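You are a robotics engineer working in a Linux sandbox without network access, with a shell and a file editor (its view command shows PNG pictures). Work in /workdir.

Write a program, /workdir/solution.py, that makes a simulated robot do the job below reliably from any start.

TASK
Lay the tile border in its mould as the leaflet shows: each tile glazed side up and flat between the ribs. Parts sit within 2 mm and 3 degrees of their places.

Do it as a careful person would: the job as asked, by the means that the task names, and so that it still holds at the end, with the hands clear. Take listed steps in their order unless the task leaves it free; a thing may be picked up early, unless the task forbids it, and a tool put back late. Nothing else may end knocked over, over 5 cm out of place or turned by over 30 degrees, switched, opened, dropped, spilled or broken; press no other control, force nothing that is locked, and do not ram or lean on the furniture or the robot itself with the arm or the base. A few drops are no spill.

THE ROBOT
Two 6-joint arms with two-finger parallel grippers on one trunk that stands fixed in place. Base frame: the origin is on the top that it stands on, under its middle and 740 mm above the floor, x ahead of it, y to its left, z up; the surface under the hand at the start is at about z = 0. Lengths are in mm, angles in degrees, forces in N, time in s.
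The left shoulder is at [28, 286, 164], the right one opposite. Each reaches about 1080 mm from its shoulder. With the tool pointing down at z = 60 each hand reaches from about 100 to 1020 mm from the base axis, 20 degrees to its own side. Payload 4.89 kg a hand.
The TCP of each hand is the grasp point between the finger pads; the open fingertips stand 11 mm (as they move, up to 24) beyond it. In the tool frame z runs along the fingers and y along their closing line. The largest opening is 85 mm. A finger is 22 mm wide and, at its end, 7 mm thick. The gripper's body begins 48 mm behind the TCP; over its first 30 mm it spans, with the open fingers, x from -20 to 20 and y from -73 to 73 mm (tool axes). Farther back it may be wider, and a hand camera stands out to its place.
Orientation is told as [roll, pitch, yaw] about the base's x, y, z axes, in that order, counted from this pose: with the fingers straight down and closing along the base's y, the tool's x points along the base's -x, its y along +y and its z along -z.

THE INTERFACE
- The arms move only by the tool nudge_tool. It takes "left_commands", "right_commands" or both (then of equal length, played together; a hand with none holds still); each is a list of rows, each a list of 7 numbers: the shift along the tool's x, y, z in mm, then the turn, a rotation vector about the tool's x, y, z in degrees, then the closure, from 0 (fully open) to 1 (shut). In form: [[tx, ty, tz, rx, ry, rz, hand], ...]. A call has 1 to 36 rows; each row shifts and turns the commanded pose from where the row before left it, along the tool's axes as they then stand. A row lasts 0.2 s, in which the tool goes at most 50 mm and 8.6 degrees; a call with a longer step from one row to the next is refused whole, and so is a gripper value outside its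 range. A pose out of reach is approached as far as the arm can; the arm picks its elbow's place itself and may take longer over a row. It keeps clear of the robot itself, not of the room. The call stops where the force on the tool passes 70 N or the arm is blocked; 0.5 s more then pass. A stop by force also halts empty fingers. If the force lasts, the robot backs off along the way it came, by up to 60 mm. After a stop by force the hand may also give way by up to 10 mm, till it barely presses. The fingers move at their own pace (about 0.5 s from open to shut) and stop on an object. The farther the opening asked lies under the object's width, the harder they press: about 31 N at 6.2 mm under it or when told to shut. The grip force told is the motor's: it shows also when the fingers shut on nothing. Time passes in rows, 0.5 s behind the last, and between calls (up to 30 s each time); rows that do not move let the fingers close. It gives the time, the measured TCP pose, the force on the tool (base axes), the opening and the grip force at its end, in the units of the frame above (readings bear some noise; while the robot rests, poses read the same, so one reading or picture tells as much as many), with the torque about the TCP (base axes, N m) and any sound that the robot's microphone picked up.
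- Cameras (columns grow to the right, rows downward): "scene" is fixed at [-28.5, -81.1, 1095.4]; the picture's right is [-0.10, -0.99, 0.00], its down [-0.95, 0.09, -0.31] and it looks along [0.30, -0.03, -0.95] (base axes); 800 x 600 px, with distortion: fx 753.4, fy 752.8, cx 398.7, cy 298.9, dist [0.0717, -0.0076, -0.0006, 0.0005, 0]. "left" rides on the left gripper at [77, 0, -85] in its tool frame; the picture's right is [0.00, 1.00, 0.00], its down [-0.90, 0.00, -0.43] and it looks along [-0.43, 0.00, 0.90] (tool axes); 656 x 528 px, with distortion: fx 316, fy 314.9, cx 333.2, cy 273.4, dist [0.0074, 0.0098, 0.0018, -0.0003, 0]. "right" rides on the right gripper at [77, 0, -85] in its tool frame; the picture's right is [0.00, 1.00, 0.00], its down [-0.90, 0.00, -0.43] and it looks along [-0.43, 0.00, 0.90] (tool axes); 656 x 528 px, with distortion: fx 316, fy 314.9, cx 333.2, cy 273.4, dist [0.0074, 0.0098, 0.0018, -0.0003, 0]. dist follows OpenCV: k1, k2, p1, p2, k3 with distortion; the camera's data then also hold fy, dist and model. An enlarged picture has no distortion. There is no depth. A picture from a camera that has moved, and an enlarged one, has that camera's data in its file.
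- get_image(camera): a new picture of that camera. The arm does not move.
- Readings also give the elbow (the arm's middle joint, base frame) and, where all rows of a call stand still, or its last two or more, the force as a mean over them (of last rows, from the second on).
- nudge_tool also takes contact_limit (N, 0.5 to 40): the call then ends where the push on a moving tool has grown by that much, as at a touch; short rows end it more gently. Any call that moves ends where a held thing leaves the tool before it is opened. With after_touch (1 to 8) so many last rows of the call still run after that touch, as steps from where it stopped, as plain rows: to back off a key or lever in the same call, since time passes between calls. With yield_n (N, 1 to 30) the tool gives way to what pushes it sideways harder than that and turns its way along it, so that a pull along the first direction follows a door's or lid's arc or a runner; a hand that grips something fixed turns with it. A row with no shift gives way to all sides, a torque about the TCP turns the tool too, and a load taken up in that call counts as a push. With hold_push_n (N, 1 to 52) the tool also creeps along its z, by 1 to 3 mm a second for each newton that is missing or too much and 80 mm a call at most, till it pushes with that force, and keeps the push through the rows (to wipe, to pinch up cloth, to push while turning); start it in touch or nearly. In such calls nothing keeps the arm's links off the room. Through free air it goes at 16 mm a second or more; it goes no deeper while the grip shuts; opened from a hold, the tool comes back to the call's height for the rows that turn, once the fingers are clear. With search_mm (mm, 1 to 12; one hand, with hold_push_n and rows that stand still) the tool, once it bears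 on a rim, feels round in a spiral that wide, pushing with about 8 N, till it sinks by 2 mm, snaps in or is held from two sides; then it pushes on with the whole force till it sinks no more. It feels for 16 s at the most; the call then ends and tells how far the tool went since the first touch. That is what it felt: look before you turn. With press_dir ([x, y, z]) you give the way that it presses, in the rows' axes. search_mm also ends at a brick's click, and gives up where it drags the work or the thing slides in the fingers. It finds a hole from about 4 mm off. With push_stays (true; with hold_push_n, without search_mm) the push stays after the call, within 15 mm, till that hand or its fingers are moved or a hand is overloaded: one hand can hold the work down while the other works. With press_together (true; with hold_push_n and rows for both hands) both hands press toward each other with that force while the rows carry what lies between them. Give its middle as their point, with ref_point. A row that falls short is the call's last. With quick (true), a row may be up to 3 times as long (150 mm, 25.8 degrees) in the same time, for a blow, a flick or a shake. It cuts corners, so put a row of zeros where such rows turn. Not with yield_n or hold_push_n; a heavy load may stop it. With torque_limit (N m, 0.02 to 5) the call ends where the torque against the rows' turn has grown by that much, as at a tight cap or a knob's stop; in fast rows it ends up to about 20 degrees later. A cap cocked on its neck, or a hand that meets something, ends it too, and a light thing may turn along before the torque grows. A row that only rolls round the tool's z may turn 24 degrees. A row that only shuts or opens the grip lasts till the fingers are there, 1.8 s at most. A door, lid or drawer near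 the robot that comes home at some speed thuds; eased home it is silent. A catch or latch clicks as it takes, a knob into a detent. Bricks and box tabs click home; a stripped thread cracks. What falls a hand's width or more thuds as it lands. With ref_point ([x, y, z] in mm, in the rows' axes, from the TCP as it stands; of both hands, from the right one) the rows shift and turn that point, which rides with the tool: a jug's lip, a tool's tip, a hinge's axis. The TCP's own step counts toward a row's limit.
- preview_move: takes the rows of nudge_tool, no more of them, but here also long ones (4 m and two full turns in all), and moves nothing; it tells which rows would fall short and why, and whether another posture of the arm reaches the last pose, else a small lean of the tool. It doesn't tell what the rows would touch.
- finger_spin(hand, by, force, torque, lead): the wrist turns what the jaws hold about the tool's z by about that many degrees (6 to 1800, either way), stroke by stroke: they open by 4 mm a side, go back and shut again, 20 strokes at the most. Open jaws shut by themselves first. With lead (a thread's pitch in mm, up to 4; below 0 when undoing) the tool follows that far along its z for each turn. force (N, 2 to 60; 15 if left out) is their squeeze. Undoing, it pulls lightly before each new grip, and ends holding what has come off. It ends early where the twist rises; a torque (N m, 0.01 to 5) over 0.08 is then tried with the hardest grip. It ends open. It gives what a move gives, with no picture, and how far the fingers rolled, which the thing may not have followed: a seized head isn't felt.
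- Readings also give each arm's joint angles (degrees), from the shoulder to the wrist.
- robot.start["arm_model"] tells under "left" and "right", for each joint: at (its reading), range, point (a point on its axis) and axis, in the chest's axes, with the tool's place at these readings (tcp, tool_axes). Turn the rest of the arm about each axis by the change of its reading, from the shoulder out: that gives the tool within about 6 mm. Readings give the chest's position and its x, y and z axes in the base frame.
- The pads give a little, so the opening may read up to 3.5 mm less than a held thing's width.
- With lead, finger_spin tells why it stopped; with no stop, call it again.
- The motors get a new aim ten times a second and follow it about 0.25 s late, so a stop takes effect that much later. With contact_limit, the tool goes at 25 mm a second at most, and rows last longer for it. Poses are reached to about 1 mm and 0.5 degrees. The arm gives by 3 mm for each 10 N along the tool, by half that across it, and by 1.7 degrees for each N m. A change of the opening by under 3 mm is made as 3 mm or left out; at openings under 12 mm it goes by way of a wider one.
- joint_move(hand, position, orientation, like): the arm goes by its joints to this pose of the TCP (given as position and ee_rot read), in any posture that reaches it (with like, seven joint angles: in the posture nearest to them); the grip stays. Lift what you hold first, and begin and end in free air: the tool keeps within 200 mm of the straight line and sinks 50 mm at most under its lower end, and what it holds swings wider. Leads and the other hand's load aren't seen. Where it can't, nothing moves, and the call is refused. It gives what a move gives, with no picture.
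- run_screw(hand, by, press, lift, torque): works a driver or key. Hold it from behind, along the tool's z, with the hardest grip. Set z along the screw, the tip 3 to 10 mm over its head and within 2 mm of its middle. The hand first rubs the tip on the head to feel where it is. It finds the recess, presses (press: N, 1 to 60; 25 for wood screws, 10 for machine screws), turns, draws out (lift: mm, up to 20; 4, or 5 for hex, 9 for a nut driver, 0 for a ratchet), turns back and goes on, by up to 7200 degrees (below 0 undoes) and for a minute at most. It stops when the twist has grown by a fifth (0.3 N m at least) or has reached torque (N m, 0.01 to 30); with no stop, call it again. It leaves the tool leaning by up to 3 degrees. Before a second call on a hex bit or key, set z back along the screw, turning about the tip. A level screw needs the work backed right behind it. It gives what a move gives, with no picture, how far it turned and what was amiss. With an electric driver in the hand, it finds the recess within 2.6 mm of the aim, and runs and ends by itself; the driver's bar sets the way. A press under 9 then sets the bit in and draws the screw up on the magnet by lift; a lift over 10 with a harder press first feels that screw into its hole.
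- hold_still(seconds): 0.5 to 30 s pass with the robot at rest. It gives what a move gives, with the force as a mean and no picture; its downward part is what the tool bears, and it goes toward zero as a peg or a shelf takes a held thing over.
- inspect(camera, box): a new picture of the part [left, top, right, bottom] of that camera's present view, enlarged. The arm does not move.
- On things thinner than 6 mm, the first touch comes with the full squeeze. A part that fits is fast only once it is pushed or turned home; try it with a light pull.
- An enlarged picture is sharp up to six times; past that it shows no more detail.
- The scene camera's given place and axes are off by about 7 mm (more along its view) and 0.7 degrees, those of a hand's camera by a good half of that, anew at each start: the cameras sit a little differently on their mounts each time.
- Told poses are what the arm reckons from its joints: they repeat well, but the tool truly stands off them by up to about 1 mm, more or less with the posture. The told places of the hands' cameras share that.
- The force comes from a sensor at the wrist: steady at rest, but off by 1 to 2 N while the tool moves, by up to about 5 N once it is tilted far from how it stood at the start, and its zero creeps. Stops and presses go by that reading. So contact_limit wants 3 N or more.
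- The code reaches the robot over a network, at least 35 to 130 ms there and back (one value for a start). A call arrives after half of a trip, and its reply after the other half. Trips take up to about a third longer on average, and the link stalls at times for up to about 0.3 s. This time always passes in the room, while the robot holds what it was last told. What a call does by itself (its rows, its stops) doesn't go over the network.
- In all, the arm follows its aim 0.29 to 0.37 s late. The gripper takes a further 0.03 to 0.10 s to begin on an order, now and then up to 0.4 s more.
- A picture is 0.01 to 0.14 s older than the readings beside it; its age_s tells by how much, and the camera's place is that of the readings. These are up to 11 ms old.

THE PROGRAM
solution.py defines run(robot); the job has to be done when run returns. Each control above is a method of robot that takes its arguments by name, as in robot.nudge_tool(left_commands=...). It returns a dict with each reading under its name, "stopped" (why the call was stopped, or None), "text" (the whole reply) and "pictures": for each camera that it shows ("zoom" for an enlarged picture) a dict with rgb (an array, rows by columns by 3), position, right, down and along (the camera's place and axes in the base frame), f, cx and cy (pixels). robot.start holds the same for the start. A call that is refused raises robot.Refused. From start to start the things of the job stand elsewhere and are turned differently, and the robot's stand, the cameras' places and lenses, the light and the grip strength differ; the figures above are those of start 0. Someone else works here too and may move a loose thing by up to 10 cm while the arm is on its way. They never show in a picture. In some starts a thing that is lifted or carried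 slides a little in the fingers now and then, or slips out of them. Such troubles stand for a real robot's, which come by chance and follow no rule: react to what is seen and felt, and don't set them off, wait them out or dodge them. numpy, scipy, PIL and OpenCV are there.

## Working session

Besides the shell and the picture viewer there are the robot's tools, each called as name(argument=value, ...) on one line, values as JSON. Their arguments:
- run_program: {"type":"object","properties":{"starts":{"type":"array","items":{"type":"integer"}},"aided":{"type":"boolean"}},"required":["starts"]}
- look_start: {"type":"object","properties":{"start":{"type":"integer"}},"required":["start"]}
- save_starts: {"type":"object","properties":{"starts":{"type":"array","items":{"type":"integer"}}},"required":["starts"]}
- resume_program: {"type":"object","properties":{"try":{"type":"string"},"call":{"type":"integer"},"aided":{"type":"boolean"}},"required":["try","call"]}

Start 0 reads:
time_s: 0.0
left_position: [535.6, 167.5, 329.4]
left_ee_rot: [0.0, 0.0, 0.0]
left_contact_force: [0.0, 0.0, 0.0]
left_moment: [0.0, 0.0, 0.0]
left_opening: 85.2
left_grip_force: 0.0
left_joint angles: [13.5, 4.0, 0.0, 88.4, 92.4, 90.0, 13.6]
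left_elbow: [87.0, 406.0, 587.9]
right_position: [510.8, -231.2, 307.8]
right_ee_rot: [0.1, 0.0, 0.0]
right_contact_force: [0.0, 0.0, 0.0]
right_moment: [0.0, 0.0, 0.0]
right_opening: 85.2
right_grip_force: 0.1
right_joint angles: [6.8, -2.7, 0.0, 98.4, 95.6, 89.9, 6.7]
right_elbow: [39.2, -415.1, 589.1]
chest position: [-0.1, 0.0, 164.0]
chest axes: [[1.0, 0.0, 0.0], [0.0, 1.0, 0.0], [0.0, 0.0, 1.0]]
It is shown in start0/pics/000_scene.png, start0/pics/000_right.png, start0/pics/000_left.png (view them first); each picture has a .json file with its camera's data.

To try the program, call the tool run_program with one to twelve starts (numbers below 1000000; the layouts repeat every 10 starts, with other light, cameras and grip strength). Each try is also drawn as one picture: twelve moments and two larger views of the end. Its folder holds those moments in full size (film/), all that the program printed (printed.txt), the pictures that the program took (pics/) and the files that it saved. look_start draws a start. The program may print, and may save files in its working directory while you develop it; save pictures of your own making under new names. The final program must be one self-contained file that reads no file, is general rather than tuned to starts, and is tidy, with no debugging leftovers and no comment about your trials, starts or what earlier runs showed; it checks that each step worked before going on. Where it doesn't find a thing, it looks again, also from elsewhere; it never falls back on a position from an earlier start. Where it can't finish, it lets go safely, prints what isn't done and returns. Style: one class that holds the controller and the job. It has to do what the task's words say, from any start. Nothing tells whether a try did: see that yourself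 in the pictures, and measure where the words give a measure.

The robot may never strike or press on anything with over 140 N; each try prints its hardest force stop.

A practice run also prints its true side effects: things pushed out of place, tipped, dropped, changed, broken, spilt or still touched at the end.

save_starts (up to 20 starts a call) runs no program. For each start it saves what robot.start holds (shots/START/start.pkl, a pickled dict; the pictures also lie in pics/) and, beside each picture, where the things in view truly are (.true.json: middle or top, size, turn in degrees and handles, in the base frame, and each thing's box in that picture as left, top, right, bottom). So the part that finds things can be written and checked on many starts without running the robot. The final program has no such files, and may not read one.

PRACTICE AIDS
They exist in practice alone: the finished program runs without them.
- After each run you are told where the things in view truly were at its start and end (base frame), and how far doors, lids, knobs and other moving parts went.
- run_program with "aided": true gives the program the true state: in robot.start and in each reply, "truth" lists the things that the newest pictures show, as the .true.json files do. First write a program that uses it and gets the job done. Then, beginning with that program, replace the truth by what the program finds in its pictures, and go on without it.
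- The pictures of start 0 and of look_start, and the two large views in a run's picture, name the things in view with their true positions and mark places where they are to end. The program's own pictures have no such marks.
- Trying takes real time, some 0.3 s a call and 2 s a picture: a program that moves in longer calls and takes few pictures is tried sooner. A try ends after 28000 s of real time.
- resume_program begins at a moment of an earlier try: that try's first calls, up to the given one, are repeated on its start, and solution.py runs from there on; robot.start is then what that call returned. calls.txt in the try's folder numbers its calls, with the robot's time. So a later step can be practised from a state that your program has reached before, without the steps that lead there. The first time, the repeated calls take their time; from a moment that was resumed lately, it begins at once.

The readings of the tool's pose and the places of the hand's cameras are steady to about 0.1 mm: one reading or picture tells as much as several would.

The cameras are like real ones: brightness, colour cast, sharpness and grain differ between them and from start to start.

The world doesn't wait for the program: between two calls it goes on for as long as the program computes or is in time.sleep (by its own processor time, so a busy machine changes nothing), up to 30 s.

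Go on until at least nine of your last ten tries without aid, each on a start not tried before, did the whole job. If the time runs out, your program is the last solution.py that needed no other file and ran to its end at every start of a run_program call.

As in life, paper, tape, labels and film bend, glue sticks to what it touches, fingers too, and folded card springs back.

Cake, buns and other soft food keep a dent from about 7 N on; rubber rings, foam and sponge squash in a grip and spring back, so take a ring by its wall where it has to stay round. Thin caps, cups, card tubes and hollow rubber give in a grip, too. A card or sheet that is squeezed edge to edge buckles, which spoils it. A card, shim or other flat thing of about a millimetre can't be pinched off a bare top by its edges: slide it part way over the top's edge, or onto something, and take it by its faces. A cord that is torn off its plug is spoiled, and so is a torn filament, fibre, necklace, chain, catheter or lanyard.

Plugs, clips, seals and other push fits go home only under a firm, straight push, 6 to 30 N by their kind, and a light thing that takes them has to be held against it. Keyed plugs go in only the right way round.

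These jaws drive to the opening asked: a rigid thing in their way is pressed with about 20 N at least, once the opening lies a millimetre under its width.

```bash
cd /workdir; ls -laR . | head -50; cat start0/pics/*.json; nproc; python3 -V
```

```text
.:
total 16
drwxr-xr-x  4 agent agent 4096 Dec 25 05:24 .
drwxr-xr-x 22 root  root  4096 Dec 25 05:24 ..
drwxr-xr-x  2 agent agent 4096 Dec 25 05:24 pics
drwxr-xr-x  3 agent agent 4096 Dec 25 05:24 start0

./pics:
total 8
drwxr-xr-x 2 agent agent 4096 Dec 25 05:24 .
drwxr-xr-x 4 agent agent 4096 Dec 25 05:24 ..

./start0:
total 12
drwxr-xr-x 3 agent agent 4096 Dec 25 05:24 .
drwxr-xr-x 4 agent agent 4096 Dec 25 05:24 ..
drwxr-xr-x 2 agent agent 4096 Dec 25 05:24 pics

./start0/pics:
total 1460
drwxr-xr-x 2 agent agent   4096 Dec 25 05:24 .
drwxr-xr-x 3 agent agent   4096 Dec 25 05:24 ..
-rw-r--r-- 1 agent agent    270 Jan  1  1970 000_left.json
-rw-r--r-- 1 agent agent 347707 Jan  1  1970 000_left.png
-rw-r--r-- 1 agent agent    269 Jan  1  1970 000_right.json
-rw-r--r-- 1 agent agent 409920 Jan  1  1970 000_right.png
-rw-r--r-- 1 agent agent    275 Jan  1  1970 000_scene.json
-rw-r--r-- 1 agent agent 711042 Jan  1  1970 000_scene.png
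{"position": [459.1, 168.2, 414.5], "right": [0.0004, 1.0, -0.0006], "down": [0.902, -0.0002, 0.4317], "along": [0.4317, -0.0006, -0.902], "f": 316.0, "cx": 333.2, "cy": 273.4, "fy": 314.9, "dist": [0.0074, 0.0098, 0.0018, -0.0003, 0], "model": "radial", "age_s": 0.045}{"position": [433.8, -230.5, 391.4], "right": [0.0005, 1.0, 0.0014], "down": [0.9023, -0.001, 0.4311], "along": [0.4311, 0.0011, -0.9023], "f": 316.0, "cx": 333.2, "cy": 273.4, "fy": 314.9, "dist": [0.0074, 0.0098, 0.0018, -0.0003, 0], "model": "radial", "age_s": 0.03}{"position": [-28.5, -81.1, 1095.4], "right": [-0.0994, -0.995, 0.0], "down": [-0.9476, 0.0946, -0.3051], "along": [0.3036, -0.0303, -0.9523], "f": 753.4, "cx": 398.7, "cy": 298.9, "fy": 752.8, "dist": [0.0717, -0.0076, -0.0006, 0.0005, 0], "model": "radial", "age_s": 0.024}2
Python 3.13.15
```

View /workdir/start0/pics/000_scene.png

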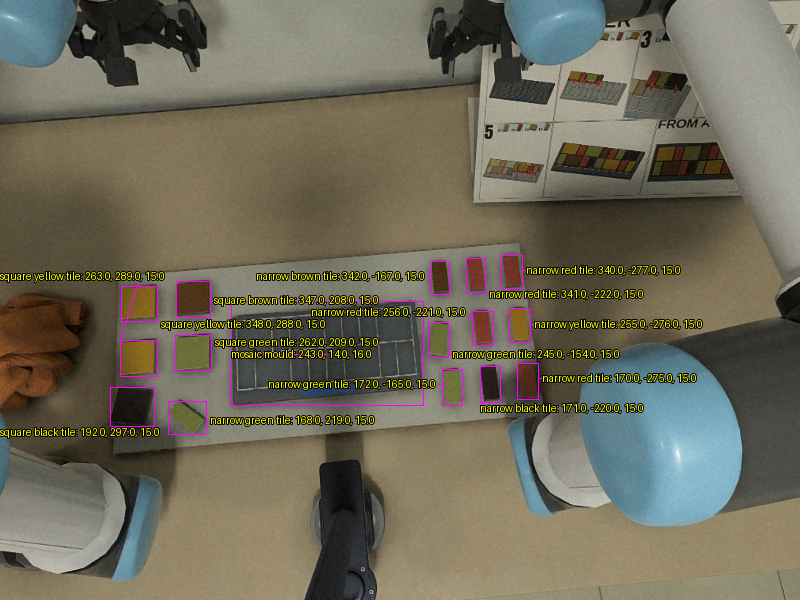

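View /workdir/start0/pics/000_right.png

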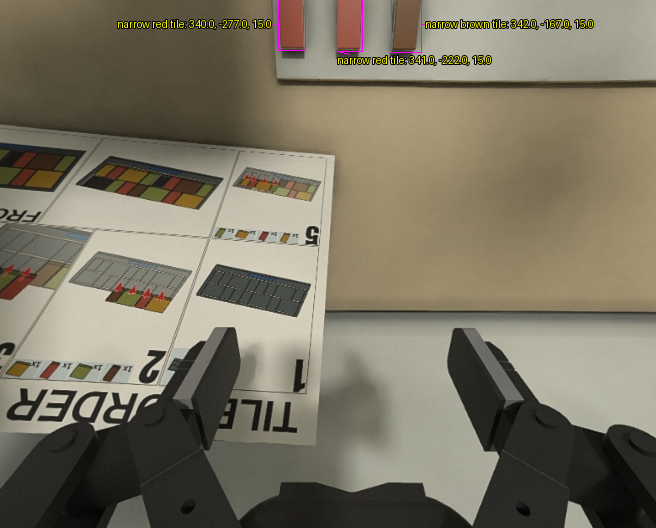

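View /workdir/start0/pics/000_left.png

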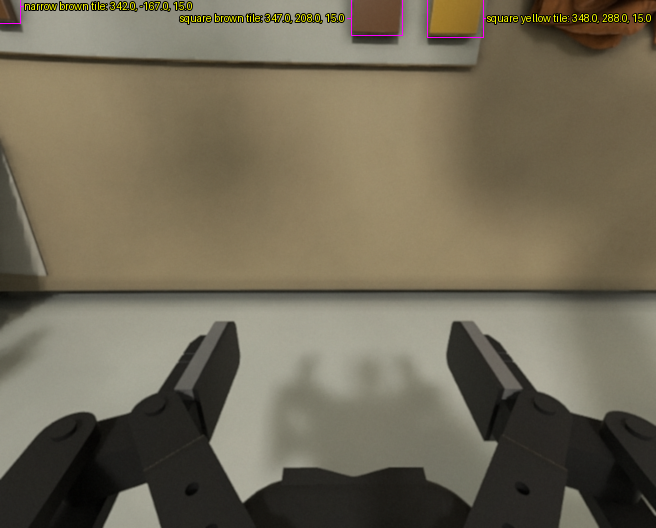

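save_starts(starts=[0,1,2,3,4,5,6,7,8,9,10,11,12,13,14,15,16,17,18,19])

```text
shots/0: start.pkl, pics/000_scene.true.json, pics/000_right.true.json, pics/000_left.true.json
shots/1: start.pkl, pics/000_scene.true.json, pics/000_right.true.json, pics/000_left.true.json
shots/2: start.pkl, pics/000_scene.true.json, pics/000_right.true.json, pics/000_left.true.json
shots/3: start.pkl, pics/000_scene.true.json, pics/000_right.true.json, pics/000_left.true.json
shots/4: start.pkl, pics/000_scene.true.json, pics/000_right.true.json, pics/000_left.true.json
shots/5: start.pkl, pics/000_scene.true.json, pics/000_right.true.json, pics/000_left.true.json
shots/6: start.pkl, pics/000_scene.true.json, pics/000_right.true.json, pics/000_left.true.json
shots/7: start.pkl, pics/000_scene.true.json, pics/000_right.true.json, pics/000_left.true.json
shots/8: start.pkl, pics/000_scene.true.json, pics/000_right.true.json, pics/000_left.true.json
shots/9: start.pkl, pics/000_scene.true.json, pics/000_right.true.json, pics/000_left.true.json
shots/10: start.pkl, pics/000_scene.true.json, pics/000_right.true.json, pics/000_left.true.json
shots/11: start.pkl, pics/000_scene.true.json, pics/000_right.true.json, pics/000_left.true.json
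shots/12: start.pkl, pics/000_scene.true.json, pics/000_right.true.json, pics/000_left.true.json
shots/13: start.pkl, pics/000_scene.true.json, pics/000_right.true.json, pics/000_left.true.json
shots/14: start.pkl, pics/000_scene.true.json, pics/000_right.true.json, pics/000_left.true.json
shots/15: start.pkl, pics/000_scene.true.json, pics/000_right.true.json, pics/000_left.true.json
shots/16: start.pkl, pics/000_scene.true.json, pics/000_right.true.json, pics/000_left.true.json
shots/17: start.pkl, pics/000_scene.true.json, pics/000_right.true.json, pics/000_left.true.json
shots/18: start.pkl, pics/000_scene.true.json, pics/000_right.true.json, pics/000_left.true.json
shots/19: start.pkl, pics/000_scene.true.json, pics/000_right.true.json, pics/000_left.true.json
```

```bash
cd /workdir; ls shots/0 shots/0/pics; cat shots/0/pics/000_scene.true.json; python3 -c "
import pickle
s=pickle.load(open('shots/0/start.pkl','rb'))
for k,v in s.items():
    if k=='pictures':
        for c,p in v.items(): print(c,{a:(b if a!='rgb' else b.shape) for a,b in p.items()})
    else: print(k,repr(v))
"
```

```text
shots/0:
pics
start.pkl

shots/0/pics:
000_left.json
000_left.png
000_left.true.json
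000_right.json
000_right.png
000_right.true.json
000_scene.json
000_scene.png
000_scene.true.json
{"time_s": 0.0, "things": [{"name": "mosaic mould", "centre": [243.0, 14.0, 16.0], "size": [276.0, 132.0, 14.0], "yaw": -91.0, "tilt": 0, "foot_top_z": [9.0, 23.0], "box": [231, 301, 423, 405]}, {"name": "square yellow tile", "centre": [348.0, 288.0, 15.0], "size": [49.0, 49.0, 12.0], "yaw": -91.0, "tilt": 0, "foot_top_z": [9.0, 21.0], "box": [121, 286, 157, 321]}, {"name": "narrow red tile", "centre": [256.0, -221.0, 15.0], "size": [23.0, 49.0, 12.0], "yaw": -91.0, "tilt": 0, "foot_top_z": [9.0, 21.0], "box": [472, 311, 493, 345]}, {"name": "square green tile", "centre": [262.0, 209.0, 15.0], "size": [49.0, 49.0, 12.0], "yaw": -91.0, "tilt": 0, "foot_top_z": [9.0, 21.0], "box": [175, 335, 211, 371]}, {"name": "narrow brown tile", "centre": [342.0, -167.0, 15.0], "size": [23.0, 49.0, 12.0], "yaw": -91.0, "tilt": 0, "foot_top_z": [9.0, 21.0], "box": [431, 261, 449, 294]}, {"name": "narrow red tile", "centre": [170.0, -275.0, 15.0], "size": [23.0, 49.0, 12.0], "yaw": -91.0, "tilt": 0, "foot_top_z": [9.0, 21.0], "box": [517, 363, 538, 399]}, {"name": "narrow green tile", "centre": [172.0, -165.0, 15.0], "size": [23.0, 49.0, 12.0], "yaw": -91.0, "tilt": 0, "foot_top_z": [9.0, 21.0], "box": [442, 369, 462, 405]}, {"name": "square black tile", "centre": [192.0, 297.0, 15.0], "size": [49.0, 49.0, 12.0], "yaw": 167.0, "tilt": 0, "foot_top_z": [9.0, 21.0], "box": [110, 387, 154, 426]}, {"name": "narrow green tile", "centre": [168.0, 219.0, 15.0], "size": [23.0, 49.0, 12.0], "yaw": -41.0, "tilt": 0, "foot_top_z": [9.0, 21.0], "box": [168, 401, 206, 434]}, {"name": "square brown tile", "centre": [347.0, 208.0, 15.0], "size": [49.0, 49.0, 12.0], "yaw": -91.0, "tilt": 0, "foot_top_z": [9.0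, 21.0], "box": [176, 281, 210, 317]}, {"name": "narrow red tile", "centre": [340.0, -277.0, 15.0], "size": [23.0, 49.0, 12.0], "yaw": -91.0, "tilt": 0, "foot_top_z": [9.0, 21.0], "box": [501, 255, 522, 288]}, {"name": "narrow black tile", "centre": [171.0, -220.0, 15.0], "size": [23.0, 49.0, 12.0], "yaw": -91.0, "tilt": 0, "foot_top_z": [9.0, 21.0], "box": [480, 366, 500, 402]}, {"name": "narrow green tile", "centre": [245.0, -154.0, 15.0], "size": [23.0, 49.0, 12.0], "yaw": 75.0, "tilt": 0, "foot_top_z": [9.0, 21.0], "box": [428, 322, 448, 357]}, {"name": "square yellow tile", "centre": [263.0, 289.0, 15.0], "size": [49.0, 49.0, 12.0], "yaw": -91.0, "tilt": 0, "foot_top_z": [9.0, 21.0], "box": [120, 340, 157, 376]}, {"name": "narrow red tile", "centre": [341.0, -222.0, 15.0], "size": [23.0, 49.0, 12.0], "yaw": -91.0, "tilt": 0, "foot_top_z": [9.0, 21.0], "box": [466, 258, 485, 292]}, {"name": "narrow yellow tile", "centre": [255.0, -276.0, 15.0], "size": [23.0, 49.0, 12.0], "yaw": -91.0, "tilt": 0, "foot_top_z": [9.0, 21.0], "box": [509, 308, 530, 342]}]}stopped None
text 'time_s: 0.0\nleft_position: [535.6, 167.5, 329.4]\nleft_ee_rot: [0.0, 0.0, 0.0]\nleft_contact_force: [0.0, 0.0, 0.0]\nleft_moment: [0.0, 0.0, 0.0]\nleft_opening: 85.2\nleft_grip_force: 0.0\nleft_joint angles: [13.5, 4.0, 0.0, 88.4, 92.4, 90.0, 13.6]\nleft_elbow: [87.0, 406.0, 587.9]\nright_position: [510.8, -231.2, 307.8]\nright_ee_rot: [0.1, 0.0, 0.0]\nright_contact_force: [0.0, 0.0, 0.0]\nright_moment: [0.0, 0.0, 0.0]\nright_opening: 85.2\nright_grip_force: 0.1\nright_joint angles: [6.8, -2.7, 0.0, 98.4, 95.6, 89.9, 6.7]\nright_elbow: [39.2, -415.1, 589.1]\nchest position: [-0.1, 0.0, 164.0]\nchest axes: [[1.0, 0.0, 0.0], [0.0, 1.0, 0.0], [0.0, 0.0, 1.0]]'
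time_s 0.0
left_position [535.6, 167.5, 329.4]
left_ee_rot [0.0, 0.0, 0.0]
left_contact_force [0.0, 0.0, 0.0]
left_moment [0.0, 0.0, 0.0]
left_opening 85.2
left_grip_force 0.0
left_joint angles [13.5, 4.0, 0.0, 88.4, 92.4, 90.0, 13.6]
left_elbow [87.0, 406.0, 587.9]
right_position [510.8, -231.2, 307.8]
right_ee_rot [0.1, 0.0, 0.0]
right_contact_force [0.0, 0.0, 0.0]
right_moment [0.0, 0.0, 0.0]
right_opening 85.2
right_grip_force 0.1
right_joint angles [6.8, -2.7, 0.0, 98.4, 95.6, 89.9, 6.7]
right_elbow [39.2, -415.1, 589.1]
chest position [-0.1, 0.0, 164.0]
chest axes [[1.0, 0.0, 0.0], [0.0, 1.0, 0.0], [0.0, 0.0, 1.0]]
scene {'position': array([ -28.5,  -81.1, 1095.4]), 'right': array([-0.0994, -0.995 ,  0.    ]), 'down': array([-0.9476,  0.0946, -0.3051]), 'along': array([ 0.3036, -0.0303, -0.9523]), 'f': 753.4, 'cx': 398.7, 'cy': 298.9, 'fy': 752.8, 'dist': array([ 0.0717, -0.0076, -0.0006,  0.0005,  0.    ]), 'model': 'radial', 'age_s': 0.024, 'rgb': (600, 800, 3)}
right {'position': array([ 433.8, -230.5,  391.4]), 'right': array([5.0e-04, 1.0e+00, 1.4e-03]), 'down': array([ 0.9023, -0.001 ,  0.4311]), 'along': array([ 0.4311,  0.0011, -0.9023]), 'f': 316.0, 'cx': 333.2, 'cy': 273.4, 'fy': 314.9, 'dist': array([ 0.0074,  0.0098,  0.0018, -0.0003,  0.    ]), 'model': 'radial', 'age_s': 0.03, 'rgb': (528, 656, 3)}
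left {'position': array([459.1, 168.2, 414.5]), 'right': array([ 4.e-04,  1.e+00, -6.e-04]), 'down': array([ 9.020e-01, -2.000e-04,  4.317e-01]), 'along': array([ 4.317e-01, -6.000e-04, -9.020e-01]), 'f': 316.0, 'cx': 333.2, 'cy': 273.4, 'fy': 314.9, 'dist': array([ 0.0074,  0.0098,  0.0018, -0.0003,  0.    ]), 'model': 'radial', 'age_s': 0.045, 'rgb': (528, 656, 3)}
arm_model {'left': {'at': [13.54, 4.01, 0.0, 88.41, 92.43, 89.98, 13.55], 'range': [[-170.0, 170.0], [-95.0, 112.0], [0.0, 0.0], [2.0, 164.0], [-66.0, 273.0], [-170.0, 170.0], [-175.0, 175.0]], 'point': [[60.0, 420.0, 0.0], [27.7, 285.8, 0.0], [27.7, 285.8, 0.0], [87.2, 406.2, 424.0], [468.0, 314.6, 407.5], [438.3, 191.1, 407.5], [535.5, 167.7, 307.5]], 'axis': [[0.0, 0.0, -1.0], [0.2341, 0.9722, 0.0], [0.0, 0.0, 0.0], [0.2341, 0.9722, 0.0], [-0.2341, -0.9722, 0.0], [0.9722, -0.2341, 0.0004], [-0.0003, 0.0004, 1.0]], 'slides': [False, False, False, False, False, False, False], 'tcp': [535.6, 167.6, 165.5], 'tool_axes': [[-1.0, -0.0003, -0.0003], [-0.0003, 1.0, -0.0004], [0.0003, -0.0004, -1.0]]}, 'right': {'at': [6.76, -2.74, 0.0, 98.38, 95.64, 89.91, 6.75], 'range': [[-170.0, 170.0], [-95.0, 112.0], [0.0, 0.0], [2.0, 164.0], [-66.0, 273.0], [-170.0, 170.0], [-175.0, 175.0]], 'point': [[60.0, -420.0, 0.0], [43.7, -283.0, 0.0], [43.7, -283.0, 0.0], [39.0, -415.4, 424.6], [426.4, -369.5, 386.0], [411.5, -243.4, 386.0], [510.7, -231.4, 286.0]], 'axis': [[0.0, 0.0, 1.0], [-0.1178, 0.993, 0.0], [0.0, 0.0, 0.0], [-0.1178, 0.993, 0.0], [0.1178, -0.993, 0.0], [-0.993, -0.1178, 0.0], [-0.0002, 0.0016, -1.0]], 'slides': [False, False, False, False, False, False, False], 'tcp': [510.7, -231.2, 144.0], 'tool_axes': [[-1.0, -0.0003, 0.0002], [-0.0003, 1.0, 0.0016], [-0.0002, 0.0016, -1.0]]}}
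```

```bash
cd /workdir; mkdir -p my; python3 -c "
from PIL import Image
for name,r in (('a',range(0,4)),('b',range(4,8)),('c',range(8,12))):
    W=Image.new('RGB',(1600,1200))
    for i,s in enumerate(r):
        W.paste(Image.open(f'shots/{s}/pics/000_scene.png'),((i%2)*800,(i//2)*600))
    W.save(f'my/m_{name}.png')
"
```

```text
(no output)
```

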